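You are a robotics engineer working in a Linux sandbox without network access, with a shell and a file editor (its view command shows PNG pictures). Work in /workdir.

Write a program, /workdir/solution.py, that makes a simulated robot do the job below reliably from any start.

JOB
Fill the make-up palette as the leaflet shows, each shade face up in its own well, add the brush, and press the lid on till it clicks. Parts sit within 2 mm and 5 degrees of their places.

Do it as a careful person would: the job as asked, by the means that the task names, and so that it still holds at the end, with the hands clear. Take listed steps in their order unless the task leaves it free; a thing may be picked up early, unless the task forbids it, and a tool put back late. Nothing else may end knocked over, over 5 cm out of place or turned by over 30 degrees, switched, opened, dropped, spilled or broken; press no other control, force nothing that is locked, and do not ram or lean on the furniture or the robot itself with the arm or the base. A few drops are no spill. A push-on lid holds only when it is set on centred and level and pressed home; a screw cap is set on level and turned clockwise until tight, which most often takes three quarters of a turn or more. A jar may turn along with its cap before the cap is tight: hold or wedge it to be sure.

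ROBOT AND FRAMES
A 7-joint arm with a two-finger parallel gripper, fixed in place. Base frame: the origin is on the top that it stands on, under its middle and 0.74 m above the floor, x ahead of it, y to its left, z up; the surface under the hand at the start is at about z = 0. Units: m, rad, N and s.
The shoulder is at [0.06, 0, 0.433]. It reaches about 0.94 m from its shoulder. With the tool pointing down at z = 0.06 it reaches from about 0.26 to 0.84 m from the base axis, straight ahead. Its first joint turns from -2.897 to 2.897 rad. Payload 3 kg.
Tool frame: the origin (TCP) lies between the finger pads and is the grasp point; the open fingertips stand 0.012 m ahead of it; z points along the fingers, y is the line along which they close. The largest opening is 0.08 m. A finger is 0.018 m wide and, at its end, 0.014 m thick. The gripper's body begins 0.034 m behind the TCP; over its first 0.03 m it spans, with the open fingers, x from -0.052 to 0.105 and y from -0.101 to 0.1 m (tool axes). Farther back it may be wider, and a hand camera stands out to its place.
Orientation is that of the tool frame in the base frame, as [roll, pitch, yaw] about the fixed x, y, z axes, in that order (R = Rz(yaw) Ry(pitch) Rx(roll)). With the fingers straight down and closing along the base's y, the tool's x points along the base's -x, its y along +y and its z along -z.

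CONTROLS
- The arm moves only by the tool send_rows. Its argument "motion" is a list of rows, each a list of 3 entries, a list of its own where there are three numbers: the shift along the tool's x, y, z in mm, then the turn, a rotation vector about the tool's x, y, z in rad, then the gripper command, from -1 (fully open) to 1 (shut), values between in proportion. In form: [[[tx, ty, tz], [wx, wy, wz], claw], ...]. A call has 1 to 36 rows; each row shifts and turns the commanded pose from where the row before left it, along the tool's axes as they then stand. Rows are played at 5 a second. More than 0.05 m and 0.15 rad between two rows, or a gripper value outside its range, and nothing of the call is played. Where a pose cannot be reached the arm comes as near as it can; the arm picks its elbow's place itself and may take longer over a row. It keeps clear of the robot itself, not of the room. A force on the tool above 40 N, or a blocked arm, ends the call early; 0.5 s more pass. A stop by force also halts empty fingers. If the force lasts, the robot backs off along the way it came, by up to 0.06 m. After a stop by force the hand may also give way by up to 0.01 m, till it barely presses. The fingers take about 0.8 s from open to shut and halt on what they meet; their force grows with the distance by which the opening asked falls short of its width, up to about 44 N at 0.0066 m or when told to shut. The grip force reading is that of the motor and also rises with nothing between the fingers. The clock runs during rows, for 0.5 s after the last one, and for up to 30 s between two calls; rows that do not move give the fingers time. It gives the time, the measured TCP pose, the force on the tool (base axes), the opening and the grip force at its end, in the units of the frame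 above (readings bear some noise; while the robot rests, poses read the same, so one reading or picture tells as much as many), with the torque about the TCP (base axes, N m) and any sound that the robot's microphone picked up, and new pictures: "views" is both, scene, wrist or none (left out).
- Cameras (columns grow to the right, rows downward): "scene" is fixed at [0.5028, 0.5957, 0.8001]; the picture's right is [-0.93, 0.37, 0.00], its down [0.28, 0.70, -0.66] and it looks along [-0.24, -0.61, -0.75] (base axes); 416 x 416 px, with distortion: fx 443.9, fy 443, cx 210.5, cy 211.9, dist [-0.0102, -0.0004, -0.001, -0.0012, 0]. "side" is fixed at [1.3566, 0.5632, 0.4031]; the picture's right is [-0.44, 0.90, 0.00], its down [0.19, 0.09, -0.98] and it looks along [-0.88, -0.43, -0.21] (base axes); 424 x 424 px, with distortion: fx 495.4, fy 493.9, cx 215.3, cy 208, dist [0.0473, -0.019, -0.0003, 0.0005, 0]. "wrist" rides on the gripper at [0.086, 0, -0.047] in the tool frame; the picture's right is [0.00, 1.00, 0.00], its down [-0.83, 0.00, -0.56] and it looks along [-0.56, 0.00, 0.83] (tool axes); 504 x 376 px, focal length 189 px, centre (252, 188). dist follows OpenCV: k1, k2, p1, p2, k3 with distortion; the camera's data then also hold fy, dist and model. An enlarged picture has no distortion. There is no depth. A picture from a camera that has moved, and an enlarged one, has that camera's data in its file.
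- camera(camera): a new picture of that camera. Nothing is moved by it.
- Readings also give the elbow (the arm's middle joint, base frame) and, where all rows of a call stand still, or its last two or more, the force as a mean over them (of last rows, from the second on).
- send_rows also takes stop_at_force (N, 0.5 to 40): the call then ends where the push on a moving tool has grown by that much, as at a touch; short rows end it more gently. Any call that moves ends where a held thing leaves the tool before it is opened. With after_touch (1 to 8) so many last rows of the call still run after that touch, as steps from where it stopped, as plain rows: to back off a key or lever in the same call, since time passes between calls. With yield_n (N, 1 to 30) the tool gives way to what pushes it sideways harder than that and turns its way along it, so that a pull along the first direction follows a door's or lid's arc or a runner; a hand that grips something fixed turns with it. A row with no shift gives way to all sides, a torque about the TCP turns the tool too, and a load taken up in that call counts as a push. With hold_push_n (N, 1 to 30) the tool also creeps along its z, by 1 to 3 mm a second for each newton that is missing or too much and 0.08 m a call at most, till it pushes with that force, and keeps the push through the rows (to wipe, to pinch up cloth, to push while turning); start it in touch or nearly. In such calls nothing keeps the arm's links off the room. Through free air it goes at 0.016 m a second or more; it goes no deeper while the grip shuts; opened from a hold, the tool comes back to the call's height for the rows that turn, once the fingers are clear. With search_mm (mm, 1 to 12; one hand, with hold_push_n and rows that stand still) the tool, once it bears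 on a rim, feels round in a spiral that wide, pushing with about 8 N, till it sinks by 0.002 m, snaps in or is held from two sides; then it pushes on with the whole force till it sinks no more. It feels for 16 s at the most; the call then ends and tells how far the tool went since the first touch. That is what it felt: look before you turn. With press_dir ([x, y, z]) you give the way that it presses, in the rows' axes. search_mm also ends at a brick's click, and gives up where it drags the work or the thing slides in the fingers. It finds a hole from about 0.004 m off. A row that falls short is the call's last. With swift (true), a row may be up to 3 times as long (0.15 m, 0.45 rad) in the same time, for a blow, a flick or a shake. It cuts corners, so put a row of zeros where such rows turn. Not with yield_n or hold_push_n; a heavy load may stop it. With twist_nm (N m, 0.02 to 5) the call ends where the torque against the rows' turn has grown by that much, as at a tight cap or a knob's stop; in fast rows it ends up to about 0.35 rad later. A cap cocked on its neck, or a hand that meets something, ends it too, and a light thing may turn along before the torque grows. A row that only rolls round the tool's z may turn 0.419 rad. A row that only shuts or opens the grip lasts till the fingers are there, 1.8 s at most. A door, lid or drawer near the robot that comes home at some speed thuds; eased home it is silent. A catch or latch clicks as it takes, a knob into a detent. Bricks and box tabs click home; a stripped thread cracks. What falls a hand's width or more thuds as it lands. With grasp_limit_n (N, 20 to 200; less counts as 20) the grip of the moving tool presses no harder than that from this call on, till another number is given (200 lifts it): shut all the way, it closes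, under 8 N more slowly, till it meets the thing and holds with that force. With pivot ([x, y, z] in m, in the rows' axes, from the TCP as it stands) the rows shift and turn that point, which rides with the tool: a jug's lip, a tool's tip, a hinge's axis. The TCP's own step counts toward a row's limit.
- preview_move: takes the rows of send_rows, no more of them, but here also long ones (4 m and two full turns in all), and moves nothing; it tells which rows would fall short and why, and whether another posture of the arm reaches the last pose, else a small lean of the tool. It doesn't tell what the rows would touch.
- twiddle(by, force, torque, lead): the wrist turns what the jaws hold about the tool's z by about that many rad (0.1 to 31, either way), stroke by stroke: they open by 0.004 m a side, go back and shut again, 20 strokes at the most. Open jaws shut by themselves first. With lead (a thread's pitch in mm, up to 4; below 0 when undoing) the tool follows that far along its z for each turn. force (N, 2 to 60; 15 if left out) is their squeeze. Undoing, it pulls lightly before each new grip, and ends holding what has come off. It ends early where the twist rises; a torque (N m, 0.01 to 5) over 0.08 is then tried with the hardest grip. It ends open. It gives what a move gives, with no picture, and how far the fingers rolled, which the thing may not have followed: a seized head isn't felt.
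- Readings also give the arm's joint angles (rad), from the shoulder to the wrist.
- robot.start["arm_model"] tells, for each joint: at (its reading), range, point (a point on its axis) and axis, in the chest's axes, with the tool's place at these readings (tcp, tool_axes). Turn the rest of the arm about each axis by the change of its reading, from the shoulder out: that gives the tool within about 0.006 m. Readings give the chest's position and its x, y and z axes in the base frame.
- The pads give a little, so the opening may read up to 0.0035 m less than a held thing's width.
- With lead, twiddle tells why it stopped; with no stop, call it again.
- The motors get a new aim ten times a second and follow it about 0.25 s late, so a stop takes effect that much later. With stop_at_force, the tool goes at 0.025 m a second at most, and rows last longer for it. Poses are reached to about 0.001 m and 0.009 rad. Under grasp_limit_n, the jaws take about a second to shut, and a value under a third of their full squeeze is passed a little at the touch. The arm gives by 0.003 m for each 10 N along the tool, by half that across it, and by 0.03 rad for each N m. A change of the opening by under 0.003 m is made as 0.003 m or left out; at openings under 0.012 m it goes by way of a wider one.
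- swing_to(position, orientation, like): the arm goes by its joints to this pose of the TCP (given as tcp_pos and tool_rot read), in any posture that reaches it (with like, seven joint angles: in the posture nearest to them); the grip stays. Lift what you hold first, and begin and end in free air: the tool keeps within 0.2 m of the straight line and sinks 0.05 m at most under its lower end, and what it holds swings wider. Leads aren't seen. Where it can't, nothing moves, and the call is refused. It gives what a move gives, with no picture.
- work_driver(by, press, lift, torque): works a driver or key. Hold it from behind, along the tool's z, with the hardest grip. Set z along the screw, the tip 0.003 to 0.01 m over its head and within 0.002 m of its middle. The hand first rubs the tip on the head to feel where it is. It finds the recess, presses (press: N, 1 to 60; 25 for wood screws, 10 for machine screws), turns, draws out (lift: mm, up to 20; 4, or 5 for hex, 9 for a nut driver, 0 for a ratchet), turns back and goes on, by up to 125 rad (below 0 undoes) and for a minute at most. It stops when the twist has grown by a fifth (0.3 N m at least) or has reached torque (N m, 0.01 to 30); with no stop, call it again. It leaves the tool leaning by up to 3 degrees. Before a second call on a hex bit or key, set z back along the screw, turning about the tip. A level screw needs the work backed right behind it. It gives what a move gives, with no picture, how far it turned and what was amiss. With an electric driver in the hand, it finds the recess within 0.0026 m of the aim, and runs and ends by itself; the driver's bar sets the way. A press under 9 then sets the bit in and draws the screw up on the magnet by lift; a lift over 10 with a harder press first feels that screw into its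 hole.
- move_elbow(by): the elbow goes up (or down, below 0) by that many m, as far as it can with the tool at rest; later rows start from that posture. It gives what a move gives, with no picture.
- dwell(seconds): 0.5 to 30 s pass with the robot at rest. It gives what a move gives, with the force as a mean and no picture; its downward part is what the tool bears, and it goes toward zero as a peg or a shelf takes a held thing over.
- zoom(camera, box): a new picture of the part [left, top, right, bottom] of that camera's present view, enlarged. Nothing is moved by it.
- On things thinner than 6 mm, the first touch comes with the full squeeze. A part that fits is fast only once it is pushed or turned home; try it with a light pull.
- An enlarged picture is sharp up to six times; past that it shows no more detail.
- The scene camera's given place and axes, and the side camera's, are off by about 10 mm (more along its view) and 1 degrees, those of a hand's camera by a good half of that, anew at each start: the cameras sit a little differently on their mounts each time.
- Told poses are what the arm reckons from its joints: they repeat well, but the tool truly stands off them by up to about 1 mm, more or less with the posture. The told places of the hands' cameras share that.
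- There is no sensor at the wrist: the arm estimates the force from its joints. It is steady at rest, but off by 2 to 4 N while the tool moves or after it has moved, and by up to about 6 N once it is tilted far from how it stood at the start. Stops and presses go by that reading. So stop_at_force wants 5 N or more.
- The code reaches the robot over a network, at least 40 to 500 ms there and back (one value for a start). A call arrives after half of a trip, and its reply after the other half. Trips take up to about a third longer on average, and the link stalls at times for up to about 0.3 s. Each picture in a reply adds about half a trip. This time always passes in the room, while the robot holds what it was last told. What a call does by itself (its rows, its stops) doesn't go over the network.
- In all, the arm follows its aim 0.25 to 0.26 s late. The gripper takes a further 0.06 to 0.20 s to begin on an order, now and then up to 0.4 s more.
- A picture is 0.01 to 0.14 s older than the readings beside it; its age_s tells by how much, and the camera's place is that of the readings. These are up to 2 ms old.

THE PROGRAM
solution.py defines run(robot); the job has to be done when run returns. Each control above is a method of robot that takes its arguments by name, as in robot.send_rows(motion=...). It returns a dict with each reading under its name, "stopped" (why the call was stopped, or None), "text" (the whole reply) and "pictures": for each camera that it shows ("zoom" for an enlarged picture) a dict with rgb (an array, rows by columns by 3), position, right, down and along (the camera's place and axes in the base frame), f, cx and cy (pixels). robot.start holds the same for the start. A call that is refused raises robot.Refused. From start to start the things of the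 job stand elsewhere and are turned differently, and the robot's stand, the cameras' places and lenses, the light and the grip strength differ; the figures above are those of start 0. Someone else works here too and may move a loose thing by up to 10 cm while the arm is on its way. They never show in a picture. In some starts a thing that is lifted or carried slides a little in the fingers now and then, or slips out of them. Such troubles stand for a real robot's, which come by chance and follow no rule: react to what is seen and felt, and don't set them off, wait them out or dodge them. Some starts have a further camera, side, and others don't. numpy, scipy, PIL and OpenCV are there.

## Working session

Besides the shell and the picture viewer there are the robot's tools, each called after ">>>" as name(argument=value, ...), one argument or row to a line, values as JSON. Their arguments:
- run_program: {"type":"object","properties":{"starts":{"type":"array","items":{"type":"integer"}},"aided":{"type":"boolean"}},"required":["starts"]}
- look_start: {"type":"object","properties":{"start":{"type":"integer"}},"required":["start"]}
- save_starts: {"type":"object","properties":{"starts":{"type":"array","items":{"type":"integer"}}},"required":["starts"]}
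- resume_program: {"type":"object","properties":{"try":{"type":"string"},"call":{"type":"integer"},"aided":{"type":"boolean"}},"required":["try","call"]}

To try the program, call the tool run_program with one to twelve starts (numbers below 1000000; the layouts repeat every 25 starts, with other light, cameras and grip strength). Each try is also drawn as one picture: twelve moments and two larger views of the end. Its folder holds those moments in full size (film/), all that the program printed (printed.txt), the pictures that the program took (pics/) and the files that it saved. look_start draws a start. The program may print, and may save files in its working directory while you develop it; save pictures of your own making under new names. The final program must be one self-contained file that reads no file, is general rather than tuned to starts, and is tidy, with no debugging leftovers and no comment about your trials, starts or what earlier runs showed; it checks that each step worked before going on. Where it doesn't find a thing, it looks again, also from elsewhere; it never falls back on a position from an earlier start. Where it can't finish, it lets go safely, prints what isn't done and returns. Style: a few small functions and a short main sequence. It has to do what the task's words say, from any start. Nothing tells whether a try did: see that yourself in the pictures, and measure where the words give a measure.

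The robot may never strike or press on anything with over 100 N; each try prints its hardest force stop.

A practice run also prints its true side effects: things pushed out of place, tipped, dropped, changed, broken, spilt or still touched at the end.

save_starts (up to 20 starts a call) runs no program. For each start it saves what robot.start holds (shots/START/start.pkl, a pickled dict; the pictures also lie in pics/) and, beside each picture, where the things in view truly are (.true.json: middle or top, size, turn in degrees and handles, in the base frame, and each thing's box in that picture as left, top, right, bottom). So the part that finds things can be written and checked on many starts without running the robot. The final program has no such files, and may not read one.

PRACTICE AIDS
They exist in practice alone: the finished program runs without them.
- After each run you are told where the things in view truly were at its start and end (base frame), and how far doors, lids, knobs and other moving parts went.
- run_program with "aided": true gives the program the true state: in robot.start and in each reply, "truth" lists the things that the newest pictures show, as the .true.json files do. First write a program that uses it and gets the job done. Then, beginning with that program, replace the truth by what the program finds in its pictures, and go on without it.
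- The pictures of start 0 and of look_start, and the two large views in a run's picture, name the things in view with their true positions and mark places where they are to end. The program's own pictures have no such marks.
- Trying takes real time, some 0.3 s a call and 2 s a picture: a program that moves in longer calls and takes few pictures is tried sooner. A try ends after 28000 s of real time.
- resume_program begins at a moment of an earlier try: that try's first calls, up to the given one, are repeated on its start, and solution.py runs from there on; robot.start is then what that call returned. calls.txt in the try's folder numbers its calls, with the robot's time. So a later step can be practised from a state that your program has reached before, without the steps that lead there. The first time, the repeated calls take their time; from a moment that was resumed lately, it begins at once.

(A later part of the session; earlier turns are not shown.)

```bash
cd /workdir && cat src/b_vision.py src/c_parts.py src/e_case.py
```

```text
# ---------------------------------------------------------------- finding outlines in pictures
# An outline is a function of the eye's place in a thing's own frame. It gives the points of the
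# edges that are seen from there and their directions, with the plainer side of each on its left.

def edge_maps(picture, area, z, step):
    """For each of twelve directions, a map of how clearly an edge crosses it in the plane at z."""
    flat, seen = picture.from_above(area, z, step)
    blurred = cv2.GaussianBlur(np.log(flat + 25), (0, 0), 0.7)
    dx, dy = (cv2.Sobel(blurred, cv2.CV_32F, *order, scale=1 / 8).reshape(flat.shape) for order in ((1, 0), (0, 1)))
    slopes = [np.linalg.norm(np.cos(a) * dx + np.sin(a) * dy, axis=2) for a in np.arange(12) * np.pi / 12]
    clear = [np.maximum(slopes[k] - 1.5 * slopes[k - 6], 0) * seen for k in range(12)]
    return [np.float32(c / (c + 0.025)) for c in clear]


def match(picture, outline, poses, reach, step):
    """Slides the outline of each pose over the level plane, by up to reach.

    Gives a map of the best scores and a function that gives the pose behind a cell of that map."""
    middle = np.mean([pose.p for pose in poses], axis=0)
    shapes = []
    for pose in poses:
        points, tangents = outline(pose.inverse(picture.camera.p))
        a, b = (picture.on_plane(picture.project(pose(q)), middle[2]) for q in (points, points + 1e-4 * tangents))
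        direction = np.round(heading((b - a).T) / np.pi * 12 + 6).astype(int) % 12
        shapes.append(np.c_[np.round((a - middle)[:, :2] / step).astype(int), direction])
    slide, pad = int(reach / step), min(max(np.abs(shape[:, :2]).max() for shape in shapes), 400)
    half = (slide + pad) * step
    maps = edge_maps(picture, (middle[0] - half, middle[0] + half + step / 2,
                               middle[1] - half, middle[1] + half + step / 2), middle[2], step)
    scores = np.ones((len(poses), 2 * slide + 1, 2 * slide + 1), np.float32)
    for score, shape in zip(scores, shapes):
        shape = np.clip(shape, -pad, pad) + [pad, pad, 0]
        sector = (shape[:, 2] - np.bincount(shape[:, 2]).argmax() + 1) % 12 // 3
        groups = [shape[sector == k] for k in range(4) if np.sum(sector == k) > 3]
        for group in groups:
            score *= sum(maps[k][y:y + 2 * slide + 1, x:x + 2 * slide + 1] for x, y, k in group) / len(group)
        score **= 1 / len(groups)
    return scores, lambda k, row, column: poses[k].moved(np.array([column - slide, row - slide, 0]) * step)


def best_matches(pictures, outline, poses, reach, step, count=1):
    """The count poses that match best, each slid to its best place, with their scores."""
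    scores, pose_at = match(pictures[0], outline, poses, reach, step)
    for picture in pictures[1:]:
        scores += maximum_filter(match(picture, outline, poses, reach, step)[0], (1, 5, 5))
    best = scores.max((1, 2)) / len(pictures)
    return [(best[k], pose_at(k, *np.unravel_index(scores[k].argmax(), scores[k].shape)))
            for k in np.argsort(-best)[:count]]


def find_edges(picture, points, tangents, reach):
    """Looks across each point, from its plain side on, for the first strong edge.

    Gives its pixel, the normal there and its strength."""
    pixels = picture.project(points)
    along = picture.project(points + 0.0004 * tangents) - pixels
    normals = unit(along)[:, ::-1] * [-1, 1]
    reach = max(reach * picture.f / np.linalg.norm(points.mean(0) - picture.camera.p), 1.5)
    steps = np.arange(-reach - 0.5, reach + 0.51, 0.25)
    profile = np.mean([picture.colours((pixels + k * along)[:, None] + steps[:, None] * normals[:, None])
                       for k in range(-2, 3)], axis=0)
    slope = np.linalg.norm(profile[:, 4:] - profile[:, :-4], axis=2) / np.sqrt(profile.shape[2])
    before, middle, after = slope[:, :-2], slope[:, 1:-1], slope[:, 2:]
    peaks = (middle > before) & (middle >= after) & (middle > 0.35 * slope.max(1, keepdims=True))
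    first = np.arange(len(points)), peaks.argmax(1)
    shift = 0.5 * (after - before)[first] / np.maximum((2 * middle - before - after)[first], 1e-6)
    offsets = steps[3:][first[1]] + 0.25 * np.clip(shift, -0.5, 0.5)
    return pixels + offsets[:, None] * normals, normals, middle[first] * peaks.any(1)


def fit(pictures, outline, start, spread, reaches):
    """Fits a pose to the edges near its outline; spread is how far its six values may be off.

    Each camera but the last may shift a little. Gives the pose and how well the edges bear it
    out, from 0 to 1."""
    spread = np.r_[spread, [0.0002] * 3 * (len(pictures) - 1)]
    x, prior, support = 0 * spread, 1 / np.square(spread), 0.0

    def poses(x):
        return [start.moved(x[:3] + shift, x[3:6]) for shift in (*x[6:].reshape(-1, 3), 0)]

    def misses(x):
        return np.concatenate([np.sum((picture.project(pose(points)) - found) * normals, 1)
                               for pose, (picture, points, found, normals, _) in zip(poses(x), seen)])

    for reach in reaches:
        seen = []
        for picture, pose in zip(pictures, poses(x)):
            points, tangents = outline(pose.inverse(picture.camera.p))
            free = picture.shows(pose(points))
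            if free.sum() < 8:
                return pose, 0.0
            points, tangents = points[free], tangents[free]
            seen.append((picture, points, *find_edges(picture, pose(points), tangents @ pose.R.T, reach)))
        strength = np.concatenate([view[-1] for view in seen])
        trust = strength ** 2 / (strength ** 2 + 2)
        width = reach * picture.f / np.linalg.norm(pose.p - picture.camera.p)
        for scale in np.maximum(width * np.array([1, 0.5, 0.25, 0.15]), 0.5):
            miss = misses(x)
            slopes = np.transpose([(misses(x + d) - miss) / 1e-6 for d in np.eye(len(x)) * 1e-6])
            weight = trust / (1 + (miss / scale) ** 2)
            x = x - np.linalg.solve(slopes.T * weight @ slopes + np.diag(prior), slopes.T @ (weight * miss) + prior * x)
        support = np.mean(trust / (1 + (misses(x) / 0.8) ** 4))
    return poses(x)[-1], support


def fixed_outline(*pieces):
    """An outline that looks the same from everywhere, from points and the ways off their plain sides."""
    points, outward = (np.vstack(part) for part in zip(*pieces))
    return lambda eye: (points, np.cross(UP, outward))


# ---------------------------------------------------------------- the parts

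FERRULE = np.array([0.0148, 0.0373])  # where it begins and ends along the brush


def pan_outline(loop, face, bottom, wall):
    """The outline of a pan; its face, its bottom and the foot of its wall are each a size and a height."""
    face, bottom, (foot, out), (top, _) = loop(*face), loop(*bottom), loop(*wall), loop(wall[0], face[1])

    def outline(eye):
        facing = np.sum((eye - foot) * out, 1) > 0
        along = np.cross(UP, out[facing])
        if eye[2] > 0:
            pieces = [(face[0], np.cross(UP, face[1])), (foot[facing], along)]
        else:
            pieces = [(bottom[0], np.cross(bottom[1], UP)), (foot[facing], along), (top[facing], -along)]
        for sign in (-1, 1) if loop is ring else ():
            last = np.flatnonzero(facing & ~np.roll(facing, sign))
            pieces += [(foot[last] * t + top[last] * (1 - t), np.tile(-sign * UP, (len(last), 1)))
                       for t in (0.2, 0.4, 0.6, 0.8)]
        return tuple(np.vstack(part) for part in zip(*pieces))
    return outline


def square(half, z):
    return frame(half, half, z)


def brush_outline(eye):
    """The brush's two sides, the ends of its ferrule and its own two ends."""
    toward = unit(eye * [0, 1, 1])
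    side = np.cross(toward, AHEAD)
    pieces = [(x * AHEAD + sign * 0.006 * side, -sign * AHEAD)
              for x in np.arange(-0.052, 0.025, 0.004) for sign in (-1, 1)]
    for x, radius in zip(FERRULE, (0.006, 0.0055)):
        pieces += [(x * AHEAD + radius * (np.cos(a) * toward + np.sin(a) * side),
                    np.cos(a) * side - np.sin(a) * toward) for a in np.linspace(-0.9, 0.9, 7)]
    pieces += [(sign * 0.0562 * AHEAD + y * side, sign * side) for sign in (-1, 1) for y in (-0.001, 0.001)]
    return tuple(np.array(part) for part in zip(*pieces))


def lid_outline():
    """Both edges of the lid's gold line, about the middle of its knob."""
    inner, outer = (frame(0.1083 + d, 0.0653 + d, -0.008, gap=0.006, trim=0.004) for d in (-0.0012, 0.0012))
    return fixed_outline(inner, (outer[0], -outer[1]))


def lying(tilts, yaws, spins=(0,)):
    """The axes of a thing that is spun about its own z, tilted and turned, all in degrees."""
    return [Rotation.from_euler("ZYZ", [yaw, tilt, spin], degrees=True).as_matrix()
            for tilt, spin in product(tilts, spins) for yaw in (yaws if tilt % 180 else [0])]


@dataclass(eq=False)
class Kind:
    """A sort of part. Its frame lies where it is gripped, with z out of its face."""
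    shades: dict     # its names, each with the log ratios red / green and blue / green, against the case's
    outline: object
    solids: list     # the first is what the fingers take
    turns: range     # the turns, in degrees, that leave it as it is
    grips: list      # where the hand may take it: from which direction, in degrees, and how far off its middle
    bite: float      # how much of its height the pads must cover
    seat: float      # its height in its place
    lies: list       # the ways in which it may lie
    span: float      # how wide a picture of it has to be

    @property
    def half(self):
        return self.solids[0].half

    def width(self, hold):
        """How wide it is between the fingers."""
        return round(2 * self.solids[0].reach(hold.R[1]), 4)

    def shown_in(self, picture):
        return picture.yellowness() if self is LID else picture

    def rise(self, axes):
        """How far its middle stands over its lowest point."""
        return max(solid.reach(-axes[2]) for solid in self.solids)


PAN = Kind(
    {"white": (-0.05, 0.02), "gold": (0.15, -0.8), "orange": (0.57, -0.56), "pink": (0.41, 0.21),
     "purple": (0.33, 0.67), "brown": (0.25, -0.18), "teal": (-1.0, 0.02), "blue": (-0.38, 0.64),
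     "black": (-0.05, 0.02)},
    pan_outline(ring, (0.0142, 0.0053), (0.014, -0.0053), (0.015, -0.0043)), [disc(0.015, 0.0053)],
    turns=range(0, 360, 10), grips=[(0, 0.0)], bite=0.0048, seat=0.0323,
    lies=lying((0, 20, 40, 52, 64, 78, 90, 180), range(0, 360, 15)), span=0.034)
BLUSHER = Kind(
    {"berry": (0.94, 0.24), "peach": (0.19, -0.16)},
    pan_outline(square, (0.02225, 0.0053), (0.022, -0.0053), (0.0229, -0.0046)),
    [box((-0.023, 0.023), (-0.023, 0.023), (-0.0053, 0.0053))],
    turns=range(0, 360, 90), grips=[(0, 0.0), (0, -0.009), (0, 0.009), (45, 0.0)], bite=0.0048, seat=0.0323,
    lies=lying((0,), (), range(0, 90, 5)) + lying((20, 36), range(0, 360, 90), range(0, 90, 6)), span=0.068)
BRUSH = Kind(
    {"brush": (0.2, -0.7)}, brush_outline, [box((-0.056, 0.056), (-0.006, 0.006), (-0.006, 0.006))],
    turns=range(1), grips=list(product((0, 180), (0.0, -0.012, 0.012, -0.024, 0.024, -0.04))), bite=0.0078, seat=0.033,
    lies=lying((0,), (), range(0, 360, 3)), span=0.12)
LID = Kind(
    {"lid": (0.2, -0.7)}, lid_outline(),
    [disc(0.011, 0.008), box((-0.1165, 0.1165), (-0.0735, 0.0735), (-0.028, -0.008))],
    turns=range(0, 360, 180), grips=list(product(range(0, 180, 15), [0.0])), bite=0.009, seat=0.054,
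    lies=lying((0,), (), range(0, 180, 2)), span=0.26)
KINDS = (LID, BRUSH, BLUSHER, PAN)


@dataclass(eq=False)
class Part:
    kind: Kind
    pose: Pose
    name: object = None  # None while its face is hidden
    placed: bool = False

    @property
    def solids(self):
        return [self.pose * solid for solid in self.kind.solids]

    @property
    def goal(self):
        yaw = np.pi / 2 if self.kind is BRUSH else 0.0
        return Pose(np.array([*PLAN.get(self.name, (0, 0)), self.kind.seat]), turn(yaw * UP))


# ---------------------------------------------------------------- finding the case

def case_outline(filled=()):
    """The rims of the empty wells and the faces in the filled ones, about the middle of the case's top."""
    face_up = PAN.seat + PAN.half[2] - CASE_TOP
    pieces = []
    for name, (x, y) in PLAN.items():
        if name not in filled:
            points, out = frame(*SLOT) if name == "brush" else square(SQUARE_WELL, 0) if name in BLUSHERS else ring(WELL_RADIUS, 0, 36)
            pieces.append((points + [x, y, 0], -out))
        elif name != "brush":
            points, out = square(0.02225, face_up) if name in BLUSHERS else ring(0.0142, face_up, 36)
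            pieces.append((points + [x, y, 0], out))
    return fixed_outline(*pieces)


def log_colour(picture, points):
    """The logarithms of red / green, blue / green and green at these points."""
    red, green, blue = np.log(np.median(picture.colours(picture.project(points)), axis=0) + 8)
    return np.array([red - green, blue - green, green])


def calibrate(arm, pictures):
    """Fits the case's pose and the camera's mount to pictures of the wells from several sides.

    Gives the colour of the case, or None if too few of the pictures show it."""
    outline, top = case_outline(), Pose(CASE_TOP * UP)
    points, views, colours = outline(None)[0][::5], [], []
    guesses = [Pose(top(lift * UP), axes) for lift in np.arange(-0.024, 0.025, 0.004)
               for axes in lying((0,), (), range(-5, 6))]
    for picture in pictures:
        _, rough = best_matches([picture], outline, guesses, 0.04, 0.0015)[0]
        case, support = fit([picture], outline, rough, [0.01] * 3 + [0.03] * 3, (0.003, 0.003, 0.002, 0.001, 0.001))
        log('view', _, support, case.p)
        if support > 0.6:
            told = arm.base.inverse * picture.camera * arm.mount_error.inverse
            views.append((picture, told, picture.project(case(points))))
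            colours.append(log_colour(picture, case(frame(0.11, 0.066)[0])))
    if len(views) < 3:
        return None

    def corrected(x):
        return Pose(np.array([x[0], x[1], 0]), turn(x[2] * UP)) * arm.base, Pose(x[3:6], turn(x[6:9]))

    def misses(x):
        base, error = corrected(x)
        out = [picture.project(top(points), (base * told * error).moved(own[:3], own[3:])) - pixels
               for (picture, told, pixels), own in zip(views, x[9:].reshape(-1, 6))]
        return np.r_[np.ravel(out) / 0.3, x / spread]

    spread = np.r_[[0.1] * 3, [0.01] * 3, [0.015] * 3, ([0.0004] * 3 + [0.001] * 3) * len(views)]
    arm.base, arm.mount_error = corrected(least_squares(misses, 0 * spread, x_scale=1e-3).x)
    log('calib', arm.mount_error.p * 1e3)
    return np.mean(colours, axis=0)


def find_case(room):
    """Finds the case, makes its frame the arm's frame and calibrates the hand's camera on it."""
    arm, middle = room.arm, CASE_TOP * UP
    bearing, _, _, yaw, *_ = to_polar(arm.pose)
    arm.go(from_polar([bearing, 0.33, 0.3, yaw, 0, 0]))
    for bearing in (0.0, 0.8, -0.8, 1.5, -1.5):
        arm.base = Pose(np.zeros(3))
        arm.follow(arm.route(from_polar([bearing, 0.36, 0.36, 0, 0, 0.4]), 0.3))
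        guesses = [Pose(turn(bearing * UP) @ [0.35, 0, CASE_TOP], axes) for axes in lying((0,), (), range(0, 360, 3))]
        score, case = best_matches([arm.picture()], case_outline(), guesses, 0.45, 0.003)[0]
        log('spot', score, case.p, heading(case.R[:, 0]))
        if score < 0.3:
            continue
        arm.base = case.moved(-middle).inverse
        outward = heading(-arm.base(SHOULDER))
        sides = [turn((outward + yaw) * UP) @ unit(np.array([0.5, 0, 1])) for yaw in (-1.7, -0.6, 0.6, 1.7)]
        pictures = [room.look(middle, 0.27, 0.3, lambda direction: 3 * angle(direction, side)) for side in sides]
        room.case_colour = calibrate(arm, pictures)
        if room.case_colour is not None:
            return
    raise Trouble("the case was not found")
```

```bash
cd /workdir && cat src/f_find.py; cat tmp/ins.sh tmp/lg.sh tmp/res.sh tmp/ed.py
```

```text
# ---------------------------------------------------------------- finding the parts

WORK_AREA = box((-0.46, 0.46), (-0.26, 0.215), (-1, 1))
SURVEY = [np.array([x, y, BOARD_TOP]) for k, x in enumerate(np.linspace(0.34, -0.34, 5))
          for y in (0.115, -0.095)[::(-1) ** k]]
SIDES = (UP, unit(UP - 0.7 * AHEAD), unit(UP + 0.7 * AHEAD), unit(UP + 0.7 * LEFT))
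WELL_FLOOR, WELL_RIMS = (Pose(-depth * UP) * FIXTURES[2] for depth in (0.005, 0.0005))
CLOSING_IN = np.array([3, 3, 2, 1, 0.7])  # the reaches of a fit, in steps


def ground(at):
    """The height of the table, the board or the case under a point."""
    return max(solid.reach(UP) for solid in FIXTURES[:3] if solid.distance(at * [1, 1, 0]) <= 0)


def supports(room):
    """What a part may rest on."""
    return [*FIXTURES[:2], WELL_FLOOR, *FIXTURES[3:], *[solid for part in room.parts for solid in part.solids]]


def rests(room, kind, pose):
    """Whether a part in this pose would neither float nor, unless it is hollow, be sunk in something."""
    points = points_of(Part(kind, pose).solids, 0.008)
    gap = min(solid.distance(points).min() for solid in supports(room))
    return gap < 0.008 and (gap > -0.0035 or kind is LID)


def visible_end(picture, pose):
    """1 if the camera looks straight at a part's face, -1 if at its bottom."""
    return unit(pose.inverse(picture.camera.p))[2]


def turned_over(pose):
    return Pose(pose.p, pose.R @ turn(np.pi * AHEAD))


def shade(room, kind, picture, pose):
    """The name that fits the colour of a part's end that is in view, or None. Bare metal passes as white."""
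    end = np.sign(visible_end(picture, pose)) * kind.half[2]
    if kind is BRUSH:
        patch = block((0.02, 0.032), (-0.004, 0.004), (0.004, 0.004), 0.002)
    else:
        patch = np.vstack([ring(kind.half[1] * share, end, 12)[0] for share in (0.25, 0.5, 0.7)])
    patch = pose(patch)[picture.shows(pose(patch))]
    if not len(patch):
        return None
    colour = log_colour(picture, patch) - room.case_colour
    shades = {"white": PAN.shades["white"], **kind.shades}
    name = min(shades, key=lambda name: np.linalg.norm(colour[:2] - shades[name]))
    around = log_colour(picture, pose(ring(1.35 * kind.half[1], end)[0])) - room.case_colour
    log('   shade', name, colour.astype(float), float(colour[2] - around[2]))
    if np.linalg.norm(colour[:2] - shades[name]) > 0.3:
        return None
    return "black" if name == "white" and colour[2] < min(around[2] - 0.45, -0.7) else name


def shows_bottom(picture, pose):
    """Whether the end of a round pan that is seen at a slant has the chamfer of a bottom."""
    ends = sorted([pose, turned_over(pose)], key=lambda pose: visible_end(picture, pose))
    bottom, face = (fit([picture], PAN.outline, end, [0.002] * 3 + [0.1] * 3, 0.0007 * CLOSING_IN)[1] for end in ends)
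    log('   bottom?', bottom, face, visible_end(picture, pose))
    return bottom > max(face + 0.14, 0.68)


def settled(kind, pose):
    """The pose without a turn that means nothing, and flat on its ground if it nearly is so."""
    axes = pose.R
    if kind is PAN:
        axes = turn(heading(axes[:, 2]) * UP) @ turn(pose.tilt * LEFT)
    if kind is BRUSH:
        side = unit(np.cross(UP, axes[:, 0]))
        axes = np.c_[axes[:, 0], side, np.cross(axes[:, 0], side)]
    flat = turn(tipping(axes[:, 2], UP)) @ axes
    height = ground(pose.p) + kind.rise(flat)
    if angle(axes[:, 2], UP) * kind.span < 0.003 and abs(pose.p[2] - height) < 0.002:
        return Pose(np.array([*pose.p[:2], height]), flat)
    return Pose(pose.p, axes)


def best_fit(room, kind, pictures, at, reach):
    """The pose that fits the pictures best, of all the ways in which a part may lie near a point."""
    pictures = [kind.shown_in(picture) for picture in pictures]
    pixel, step = pictures[0].project(at), max(kind.span / 130, 0.001)
    levels = {round(solid.reach(UP), 3) for solid in [*supports(room), FIXTURES[2]]
              if solid.distance(np.array([*at[:2], solid.pose.p[2]])) < kind.span / 2}
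    guesses = [Pose(pictures[0].on_plane(pixel, z + kind.rise(axes)), axes) for axes in kind.lies for z in levels]
    over_rims = [picture.behind(WELL_RIMS) for picture in pictures]
    fits = [fit(over_rims, kind.outline, pose, [0.004] * 3 + [0.15] * 3, step * CLOSING_IN)
            for _, pose in best_matches(pictures, kind.outline, guesses, reach, step, count=8)]
    return max([(pose, support * rests(room, kind, pose)) for pose, support in fits], key=lambda found: found[1])


def slanting(pose, slant, others):
    """The cost of a view: it should be at this slant to a part's ends and away from the other views."""
    taken = [unit(picture.camera.p - pose.p) for picture in others]
    return lambda direction: (2 * abs(np.arccos(abs(direction @ pose.R[:, 2])) - slant)
                              + sum(max(0.9 - angle(direction, other), 0) for other in taken))


def identify(room, kind, pictures, pose):
    """The part that the pictures show in this pose, or turned over, or None."""
    squarest = max(pictures, key=lambda picture: abs(visible_end(picture, pose)))
    name = shade(room, kind, squarest, pose)
    if kind in (LID, BRUSH):
        return Part(kind, settled(kind, pose), name) if name in kind.shades else None
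    if visible_end(squarest, pose) < 0:
        pose = turned_over(pose)
    if kind is PAN:
        slanted = min((picture for picture in pictures if visible_end(picture, pose) > 0),
                      key=lambda picture: abs(visible_end(picture, pose) - 0.6))
        name = None if shows_bottom(slanted, pose) else name
    if name in kind.shades:
        return Part(kind, settled(kind, pose), name)
    return Part(kind, settled(kind, turned_over(pose)))


def inspect(room, kind, at, reach):
    """Looks closely at a point, from more sides where one is not enough. Gives the part there, or None."""
    distance, span = 0.125 + 0.5 * kind.span, kind.span + 2 * reach
    pictures = [room.look(at, distance, span, lambda direction: abs(from_overhead(direction) - 0.45))]
    pose, support = best_fit(room, kind, pictures, at, reach)
    log('  inspect', list(kind.shades)[0], at, '->', pose.p, np.degrees(pose.tilt), support)
    if kind is PAN and support > 0.8 and settled(kind, pose).tilt == 0:
        name = shade(room, kind, pictures[0], pose)
        if name not in (None, "white", "black"):
            return Part(kind, settled(kind, pose), name)
    if support < 0.6:
        pose = Pose(np.array([*at[:2], ground(at) + kind.rise(np.eye(3))]))
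    slant = 0.9 if kind is PAN else 0.5
    pictures.append(room.look(pose.p, distance, span, slanting(pose, slant, pictures)))
    pose, support = best_fit(room, kind, pictures, at, reach)
    log('     2nd', pose.p, np.degrees(pose.tilt), support)
    if support < 0.42:
        return None
    if kind is PAN and (support < 0.7 or not 0.4 < abs(visible_end(pictures[1], pose)) < 0.75):
        pictures.insert(0, room.look(pose.p, distance, 0.055, slanting(pose, slant, pictures)))
        pose, support = best_fit(room, kind, pictures, pose.p, 0.008)
        log('     3rd', pose.p, np.degrees(pose.tilt), support)
    return identify(room, kind, pictures, pose) if support > 0.42 else None


def find_at(room, kind, at, reach=0.025):
    """Notes and gives the part that lies at a point, if there is one and the camera can get there."""
    with suppress(Trouble):
        part = inspect(room, kind, at, reach)
        if part:
            room.parts = [other for other in room.parts if not part.name or other.name != part.name] + [part]
            log('FOUND', part.name, part.pose.p, np.degrees(part.pose.tilt), np.degrees(heading(part.pose.R[:, 0])))
        return part


def likely_spots(room, kind, picture, at):
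    """The points near at where a picture may show a part of that kind, each with its score."""
    picture = kind.shown_in(picture).behind(*[solid for part in room.parts for solid in part.solids])
    lies = lying((0, 50, 90), range(0, 360, 30)) if kind is PAN else kind.lies
    height = BOARD_TOP + kind.rise(np.eye(3)) - (0.006 if kind is PAN else 0)
    step = max(kind.span / 130, 0.0012)
    scores, pose_at = match(picture, kind.outline, [Pose(np.array([*at[:2], height]), axes) for axes in lies], 0.15, step)
    best = scores.max(0)
    peaks = np.argwhere((best == maximum_filter(best, int(0.7 * kind.span / step))) & (best > 0.3))
    spots = [(best[row, column], pose_at(0, row, column).p) for row, column in peaks]
    return [(score - 0.4 * (ground(spot) > BOARD_TOP), spot) for score, spot in spots if WORK_AREA.distance(spot) < 0]


def missing(room, kind):
    return len(kind.shades) - sum(part.kind is kind for part in room.parts)


def search(room, centres, side=UP, patience=5):
    """Takes wide pictures of these points from that side and inspects what may be a missing part."""
    views = []
    for at in centres:
        with suppress(Trouble):
            views.append((room.look(at, 0.33, 0.31, lambda direction: angle(direction, side)), at))
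    for kind in (kind for kind in KINDS if missing(room, kind) > 0):
        spots = [spot for picture, at in views for spot in likely_spots(room, kind, picture, at)]
        tried, misses = [], 0
        for score, spot in sorted(spots, key=lambda spot: -spot[0]):
            if missing(room, kind) <= 0 or misses >= patience:
                break
            known = [solid.distance(spot) - 0.012 for part in room.parts for solid in part.solids]
            if min(known + [np.linalg.norm(spot - other) - 0.02 for other in tried], default=1) > 0:
                log(' spot', score, spot)
                tried.append(spot)
                misses += not find_at(room, kind, spot)


def search_around(room, kind, at):
    """Looks for a part that was last seen at a point."""
    for side in SIDES[:2]:
        if missing(room, kind) > 0:
            search(room, [np.array([*at[:2], BOARD_TOP])], side, patience=3)


def search_everywhere(room):
    """Surveys the work place, from one side after another while a part is missing."""
    for count, side in enumerate(SIDES):
        if any(missing(room, kind) > 0 for kind in KINDS):
            search(room, SURVEY, side, patience=5 + 4 * count)


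#!/bin/bash
for d in runs/$1*; do echo "## $d"; awk '/^==/{n=$2} /slide/{h=$(NF)} /^   in \[/{print n, "slide", h, $0} /TROUBLE| ! |preview|no clear/{print}' $d/log.txt | sed 's/the force on the tool changed by as much as was asked.*tool got/touch/' | cut -c1-${2:-130} | uniq | head -${3:-40}; done
#!/bin/bash
# lg.sh run -> the notable lines
for d in runs/$1*; do echo "#### $d $(tail -400 $d/log.txt | grep '\[pic' | tail -1)"; grep -n "TROUBLE\| ! \|^ *down" $d/log.txt | cut -c1-130; done
#!/bin/bash
# res.sh RUN CALL [extra python run before]  -> solution.py that goes on from that state
cd /workdir; { cat src/z_main.py; cat <<P
def run(robot):
    room = resume(robot, '$1', $2)
    ${3:-pass}
    try:
        for name in (${4:-*PLAN, 'lid'},):
            if name == 'lid' and not is_done(room, name): check_palette(room)
            if not is_done(room, name): place(room, name)
    except Trouble as why:
        print(f"Stopped, because {why}.")
    clear_hands(room)
    print([name for name in (*PLAN, "lid") if not is_done(room, name)])
P
} > tmp/res_main.py; ./build.sh tmp/res_main.py
def sub(f,a,b,n=1):
    f='/workdir/src/'+f; s=open(f).read(); assert s.count(a)>=1,(f,a); open(f,'w').write(s.replace(a,b) if n==0 else s.replace(a,b,n))
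A,B,C,D,E,F,G,H,Z='a_core.py b_vision.py c_parts.py d_room.py e_case.py f_find.py g_plan.py h_steps.py z_main.py'.split()
```

>>> run_program(
  starts=[19,12,20,21,22,23],
)

```text
start 19: the program ran to its end; ended at 779 s after 518 calls; force stops 0; side effects: none; picture: runs/024_start19/film.png
truly, at the start (base frame, m): white eyeshadow pan middle [0.271, 0.422, 0.024], turned 174.0 degrees; gold eyeshadow pan middle [0.449, 0.303, 0.024], turned -1.0 degrees; orange eyeshadow pan middle [0.102, 0.23, 0.006], turned 155.0 degrees; pink eyeshadow pan middle [0.387, 0.418, 0.024], turned 64.0 degrees; purple eyeshadow pan middle [0.237, 0.351, 0.024], turned 20.0 degrees; brown eyeshadow pan middle [0.209, 0.504, 0.005], turned -173.0 degrees; teal eyeshadow pan middle [0.096, 0.394, 0.006], turned 58.0 degrees; blue eyeshadow pan middle [0.165, 0.331, 0.024], turned -116.0 degrees; black eyeshadow pan middle [0.376, 0.351, 0.024], turned 10.0 degrees; berry blusher pan middle [0.191, -0.17, 0.023], turned -92.0 degrees; peach blusher pan middle [0.191, -0.09, 0.023], turned -89.0 degrees; small eyeshadow brush middle [0.294, 0.308, 0.024], turned -82.0 degrees; clear palette lid middle [0.396, -0.143, 0.036], turned -90.0 degrees; purple pyjama shorts middle [0.24, 0.686, 0.034], its own corners (two of the hem, then the upper outer ends) [[0.194, 0.696, 0.001], [0.203, 0.567, 0.001], [0.307, 0.568, 0.006], [0.333, 0.716, 0.002]], the middle of its top edge [0.26, 0.61, 0.001], 18% lying open
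truly, at the end (base frame, m): white eyeshadow pan middle [0.31, 0.185, 0.033], turned 145.0 degrees; gold eyeshadow pan middle [0.311, 0.141, 0.033], turned 31.0 degrees; orange eyeshadow pan middle [0.31, 0.097, 0.033], turned 129.0 degrees; pink eyeshadow pan middle [0.267, 0.185, 0.033], turned 22.0 degrees; purple eyeshadow pan middle [0.267, 0.141, 0.033], turned -34.0 degrees; brown eyeshadow pan middle [0.267, 0.097, 0.033], turned 28.0 degrees; teal eyeshadow pan middle [0.223, 0.185, 0.033], turned 86.0 degrees; blue eyeshadow pan middle [0.223, 0.142, 0.033], turned 152.0 degrees; black eyeshadow pan middle [0.223, 0.097, 0.033], turned -57.0 degrees; berry blusher pan middle [0.3, 0.045, 0.032], turned 91.0 degrees; peach blusher pan middle [0.234, 0.045, 0.032], turned -91.0 degrees; small eyeshadow brush middle [0.268, 0.003, 0.033], turned -1.0 degrees; clear palette lid middle [0.267, 0.1, 0.044], turned -90.0 degrees; empty palette case middle [0.267, 0.1, 0.025], turned -90.0 degrees; palette work board middle [0.306, 0.1, 0.013], turned -90.0 degrees; palette leaflet middle [0.595, 0.104, 0.133], turned -90.0 degrees
orange: the hand met something on its way down
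lid: it slipped out of the fingers
The palette is filled and its lid has clicked on.

start 12: the program ran to its end; ended at 589 s after 443 calls; force stops 0; side effects: none; picture: runs/024_start12/film.png
truly, at the start (base frame, m): white eyeshadow pan middle [0.179, 0.776, 0.014], turned -169.0 degrees; gold eyeshadow pan middle [0.309, 0.583, 0.024], turned -178.0 degrees; orange eyeshadow pan middle [0.186, 0.697, 0.024], turned -61.0 degrees; pink eyeshadow pan middle [0.302, 0.716, 0.024], turned -173.0 degrees; purple eyeshadow pan middle [0.252, 0.731, 0.024], turned 5.0 degrees; brown eyeshadow pan middle [0.092, 0.659, 0.006], turned 81.0 degrees; teal eyeshadow pan middle [0.176, 0.623, 0.024], turned -1.0 degrees; blue eyeshadow pan middle [0.101, 0.501, 0.006], turned -19.0 degrees; black eyeshadow pan middle [0.432, 0.644, 0.024], turned -39.0 degrees; berry blusher pan middle [0.13, 0.44, 0.021], turned -113.0 degrees; peach blusher pan middle [0.246, 0.026, 0.018], turned 0.0 degrees; small eyeshadow brush middle [0.444, 0.448, 0.024], turned -112.0 degrees; clear palette lid middle [0.396, 0.157, 0.036], turned -90.0 degrees; empty palette case middle [0.266, 0.4, 0.025], turned -90.0 degrees; palette work board middle [0.306, 0.4, 0.013], turned -90.0 degrees
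truly, at the end (base frame, m): white eyeshadow pan middle [0.31, 0.484, 0.033], turned -122.0 degrees; gold eyeshadow pan middle [0.31, 0.441, 0.033], turned -180.0 degrees; orange eyeshadow pan middle [0.31, 0.397, 0.033], turned -89.0 degrees; pink eyeshadow pan middle [0.266, 0.484, 0.033], turned -160.0 degrees; purple eyeshadow pan middle [0.266, 0.441, 0.033], turned 13.0 degrees; brown eyeshadow pan middle [0.265, 0.397, 0.033], turned 78.0 degrees; teal eyeshadow pan middle [0.222, 0.484, 0.033], turned 2.0 degrees; blue eyeshadow pan middle [0.222, 0.441, 0.033], turned -35.0 degrees; black eyeshadow pan middle [0.222, 0.396, 0.033], turned -23.0 degrees; berry blusher pan middle [0.299, 0.345, 0.032], turned -180.0 degrees; peach blusher pan middle [0.233, 0.345, 0.032], turned -180.0 degrees; small eyeshadow brush middle [0.267, 0.302, 0.033], turned 0.0 degrees; clear palette lid middle [0.266, 0.399, 0.044], turned -90.0 degrees; empty palette case middle [0.266, 0.399, 0.025], turned -90.0 degrees; palette work board middle [0.306, 0.4, 0.013], turned -90.0 degrees; palette leaflet middle [0.591, 0.4, 0.133], turned -90.0 degrees
white: the arm was stopped on its way (stopped in row 7: the held thing left the tool; the commanded pose is now the measured one)
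peach: there was no way to its place
The palette is filled and its lid has clicked on.

start 20: the program ran to its end; ended at 658 s after 395 calls; force stops 0; side effects: none; picture: runs/024_start20/film.png
truly, at the start (base frame, m): white eyeshadow pan middle [0.774, -0.23, 0.015], turned -18.0 degrees; gold eyeshadow pan middle [0.5, -0.398, 0.024], turned -63.0 degrees; orange eyeshadow pan middle [0.749, -0.168, 0.024], turned 129.0 degrees; pink eyeshadow pan middle [0.739, -0.334, 0.024], turned -22.0 degrees; purple eyeshadow pan middle [0.631, -0.107, 0.006], turned -84.0 degrees; brown eyeshadow pan middle [0.617, -0.237, 0.024], turned -115.0 degrees; teal eyeshadow pan middle [0.445, -0.113, 0.006], turned -18.0 degrees; blue eyeshadow pan middle [0.684, -0.125, 0.014], turned -32.0 degrees; black eyeshadow pan middle [0.715, -0.386, 0.024], turned 93.0 degrees; berry blusher pan middle [0.13, -0.191, 0.023], turned 178.0 degrees; peach blusher pan middle [0.21, -0.191, 0.023], turned -179.0 degrees; small eyeshadow brush middle [0.342, -0.424, 0.024], turned 119.0 degrees; clear palette lid middle [0.157, -0.396, 0.036], turned 180.0 degrees; palette leaflet middle [0.415, -0.596, 0.133], turned -179.0 degrees; empty palette case middle [0.4, -0.266, 0.025], turned 180.0 degrees; palette work board middle [0.4, -0.306, 0.013], turned 180.0 degrees
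truly, at the end (base frame, m): white eyeshadow pan middle [0.485, -0.311, 0.033], turned 21.0 degrees; gold eyeshadow pan middle [0.441, -0.311, 0.033], turned -56.0 degrees; orange eyeshadow pan middle [0.397, -0.311, 0.033], turned 96.0 degrees; pink eyeshadow pan middle [0.485, -0.267, 0.033], turned -5.0 degrees; purple eyeshadow pan middle [0.44, -0.267, 0.033], turned -114.0 degrees; brown eyeshadow pan middle [0.397, -0.267, 0.033], turned -93.0 degrees; teal eyeshadow pan middle [0.485, -0.223, 0.033], turned -59.0 degrees; blue eyeshadow pan middle [0.441, -0.223, 0.033], turned -94.0 degrees; black eyeshadow pan middle [0.396, -0.223, 0.033], turned 117.0 degrees; berry blusher pan middle [0.345, -0.3, 0.032], turned -90.0 degrees; peach blusher pan middle [0.345, -0.234, 0.032], turned 180.0 degrees; small eyeshadow brush middle [0.303, -0.268, 0.034], turned -90.0 degrees; clear palette lid middle [0.4, -0.267, 0.044], turned 180.0 degrees; empty palette case middle [0.4, -0.267, 0.025], turned 180.0 degrees; palette work board middle [0.4, -0.306, 0.013], turned 180.0 degrees; palette leaflet middle [0.415, -0.596, 0.133], turned -179.0 degrees
teal: it did not go into its place
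The palette is filled and its lid has clicked on.

start 21: the program ran to its end; ended at 604 s after 405 calls; force stops 0; side effects: none; picture: runs/024_start21/film.png
truly, at the start (base frame, m): white eyeshadow pan middle [0.726, -0.089, 0.006], turned 6.0 degrees; gold eyeshadow pan middle [0.563, -0.462, 0.024], turned -111.0 degrees; orange eyeshadow pan middle [0.467, -0.096, 0.005], turned -82.0 degrees; pink eyeshadow pan middle [0.759, -0.347, 0.024], turned -30.0 degrees; purple eyeshadow pan middle [0.388, -0.14, 0.024], turned -123.0 degrees; brown eyeshadow pan middle [0.614, -0.21, 0.024], turned 11.0 degrees; teal eyeshadow pan middle [0.518, -0.124, 0.014], turned -82.0 degrees; blue eyeshadow pan middle [0.602, -0.086, 0.006], turned 25.0 degrees; black eyeshadow pan middle [0.644, -0.378, 0.024], turned -116.0 degrees; berry blusher pan middle [0.13, -0.191, 0.023], turned 178.0 degrees; peach blusher pan middle [0.21, -0.191, 0.023], turned -179.0 degrees; small eyeshadow brush middle [0.541, -0.387, 0.024], turned -24.0 degrees; clear palette lid middle [0.122, -0.345, 0.036], turned 21.0 degrees; empty palette case middle [0.4, -0.266, 0.025], turned 180.0 degrees; palette work board middle [0.4, -0.306, 0.013], turned 180.0 degrees; palette leaflet middle [0.403, -0.6, 0.133], turned 180.0 degrees
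truly, at the end (base frame, m): white eyeshadow pan middle [0.485, -0.31, 0.033], turned -16.0 degrees; gold eyeshadow pan middle [0.441, -0.31, 0.033], turned -40.0 degrees; orange eyeshadow pan middle [0.397, -0.309, 0.033], turned -153.0 degrees; pink eyeshadow pan middle [0.485, -0.266, 0.033], turned 30.0 degrees; purple eyeshadow pan middle [0.441, -0.266, 0.033], turned -100.0 degrees; brown eyeshadow pan middle [0.397, -0.266, 0.033], turned 28.0 degrees; teal eyeshadow pan middle [0.484, -0.221, 0.033], turned -133.0 degrees; blue eyeshadow pan middle [0.44, -0.221, 0.033], turned 33.0 degrees; black eyeshadow pan middle [0.396, -0.222, 0.033], turned -87.0 degrees; berry blusher pan middle [0.345, -0.299, 0.032], turned -89.0 degrees; peach blusher pan middle [0.344, -0.233, 0.032], turned -90.0 degrees; small eyeshadow brush middle [0.303, -0.267, 0.033], turned -90.0 degrees; clear palette lid middle [0.399, -0.266, 0.044], turned 0.0 degrees; empty palette case middle [0.399, -0.266, 0.025], turned -180.0 degrees; palette work board middle [0.4, -0.306, 0.013], turned 180.0 degrees; palette leaflet middle [0.403, -0.6, 0.133], turned 180.0 degrees
The palette is filled and its lid has clicked on.

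start 22: the program ran to its end; ended at 1009 s after 660 calls; force stops 0; side effects: none; picture: runs/024_start22/film.png
truly, at the start (base frame, m): white eyeshadow pan middle [0.25, 0.098, 0.006], turned -164.0 degrees; gold eyeshadow pan middle [0.492, -0.069, 0.024], turned 135.0 degrees; orange eyeshadow pan middle [0.373, 0.221, 0.006], turned 147.0 degrees; pink eyeshadow pan middle [0.578, 0.041, 0.024], turned -158.0 degrees; purple eyeshadow pan middle [0.454, 0.176, 0.024], turned 68.0 degrees; brown eyeshadow pan middle [0.197, 0.001, 0.024], turned 91.0 degrees; teal eyeshadow pan middle [0.3, 0.155, 0.006], turned 76.0 degrees; blue eyeshadow pan middle [0.351, 0.038, 0.024], turned 136.0 degrees; black eyeshadow pan middle [0.585, -0.034, 0.024], turned 45.0 degrees; berry blusher pan middle [0.015, -0.255, 0.023], turned -137.0 degrees; peach blusher pan middle [0.071, -0.199, 0.023], turned -134.0 degrees; small eyeshadow brush middle [0.293, -0.229, 0.024], turned -129.0 degrees; clear palette lid middle [0.178, -0.475, 0.032], turned 139.0 degrees; palette leaflet middle [0.489, -0.347, 0.133], turned -135.0 degrees; palette work board middle [0.287, -0.146, 0.013], turned -135.0 degrees; empty palette case middle [0.259, -0.117, 0.025], turned -135.0 degrees
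truly, at the end (base frame, m): white eyeshadow pan middle [0.349, -0.089, 0.033], turned 75.0 degrees; gold eyeshadow pan middle [0.319, -0.12, 0.033], turned 122.0 degrees; orange eyeshadow pan middle [0.288, -0.152, 0.033], turned 44.0 degrees; pink eyeshadow pan middle [0.319, -0.058, 0.033], turned 158.0 degrees; purple eyeshadow pan middle [0.287, -0.089, 0.033], turned -2.0 degrees; brown eyeshadow pan middle [0.257, -0.12, 0.033], turned -9.0 degrees; teal eyeshadow pan middle [0.288, -0.027, 0.033], turned -46.0 degrees; blue eyeshadow pan middle [0.256, -0.058, 0.033], turned 75.0 degrees; black eyeshadow pan middle [0.225, -0.089, 0.033], turned -14.0 degrees; berry blusher pan middle [0.242, -0.18, 0.032], turned -45.0 degrees; peach blusher pan middle [0.196, -0.133, 0.032], turned -45.0 degrees; small eyeshadow brush middle [0.19, -0.187, 0.033], turned -45.0 degrees; clear palette lid middle [0.259, -0.118, 0.044], turned -135.0 degrees; empty palette case middle [0.259, -0.118, 0.025], turned -135.0 degrees; palette work board middle [0.287, -0.146, 0.013], turned -135.0 degrees; palette leaflet middle [0.597, -0.256, 0.133], turned -135.0 degrees
teal: the arm was stopped on its way (stopped in row 12: the held thing left the tool; the commanded pose is now the measured one)
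lid: it did not go into its place
The palette is filled and its lid has clicked on.

start 23: the program ran to its end; ended at 938 s after 615 calls; force stops 0; side effects: none; picture: runs/024_start23/film.png
truly, at the start (base frame, m): white eyeshadow pan middle [0.401, 0.154, 0.024], turned -3.0 degrees; gold eyeshadow pan middle [0.45, -0.061, 0.024], turned -21.0 degrees; orange eyeshadow pan middle [0.33, 0.163, 0.006], turned 38.0 degrees; pink eyeshadow pan middle [0.576, 0.019, 0.024], turned 158.0 degrees; purple eyeshadow pan middle [0.369, 0.089, 0.024], turned 71.0 degrees; brown eyeshadow pan middle [0.305, 0.049, 0.024], turned 99.0 degrees; teal eyeshadow pan middle [0.456, 0.23, 0.006], turned 151.0 degrees; blue eyeshadow pan middle [0.461, 0.078, 0.024], turned -23.0 degrees; black eyeshadow pan middle [0.54, 0.147, 0.006], turned -28.0 degrees; berry blusher pan middle [0.015, -0.255, 0.023], turned -137.0 degrees; peach blusher pan middle [0.071, -0.199, 0.023], turned -134.0 degrees; small eyeshadow brush middle [0.382, -0.243, 0.024], turned -143.0 degrees; clear palette lid middle [0.118, -0.43, 0.036], turned 39.0 degrees; palette leaflet middle [0.506, -0.343, 0.133], turned -135.0 degrees; palette work board middle [0.287, -0.146, 0.013], turned -135.0 degrees; empty palette case middle [0.259, -0.117, 0.025], turned -135.0 degrees
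truly, at the end (base frame, m): white eyeshadow pan middle [0.35, -0.088, 0.033], turned 48.0 degrees; gold eyeshadow pan middle [0.319, -0.12, 0.033], turned -34.0 degrees; orange eyeshadow pan middle [0.287, -0.15, 0.033], turned -75.0 degrees; pink eyeshadow pan middle [0.318, -0.057, 0.033], turned 113.0 degrees; purple eyeshadow pan middle [0.287, -0.088, 0.033], turned 0.0 degrees; brown eyeshadow pan middle [0.256, -0.119, 0.033], turned 22.0 degrees; teal eyeshadow pan middle [0.287, -0.026, 0.033], turned 101.0 degrees; blue eyeshadow pan middle [0.256, -0.057, 0.033], turned -97.0 degrees; black eyeshadow pan middle [0.225, -0.088, 0.033], turned -105.0 degrees; berry blusher pan middle [0.243, -0.18, 0.032], turned -45.0 degrees; peach blusher pan middle [0.196, -0.133, 0.032], turned -45.0 degrees; small eyeshadow brush middle [0.19, -0.186, 0.033], turned -44.0 degrees; clear palette lid middle [0.259, -0.117, 0.044], turned 45.0 degrees; empty palette case middle [0.259, -0.117, 0.025], turned -135.0 degrees; palette work board middle [0.287, -0.146, 0.013], turned -135.0 degrees; palette leaflet middle [0.506, -0.343, 0.133], turned -135.0 degrees
brown: it slipped out of the fingers
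black: the arm was stopped on its way (stopped in row 6: the held thing left the tool; the commanded pose is now the measured one)
berry: it slipped out of the fingers
The palette is filled and its lid has clicked on.
```

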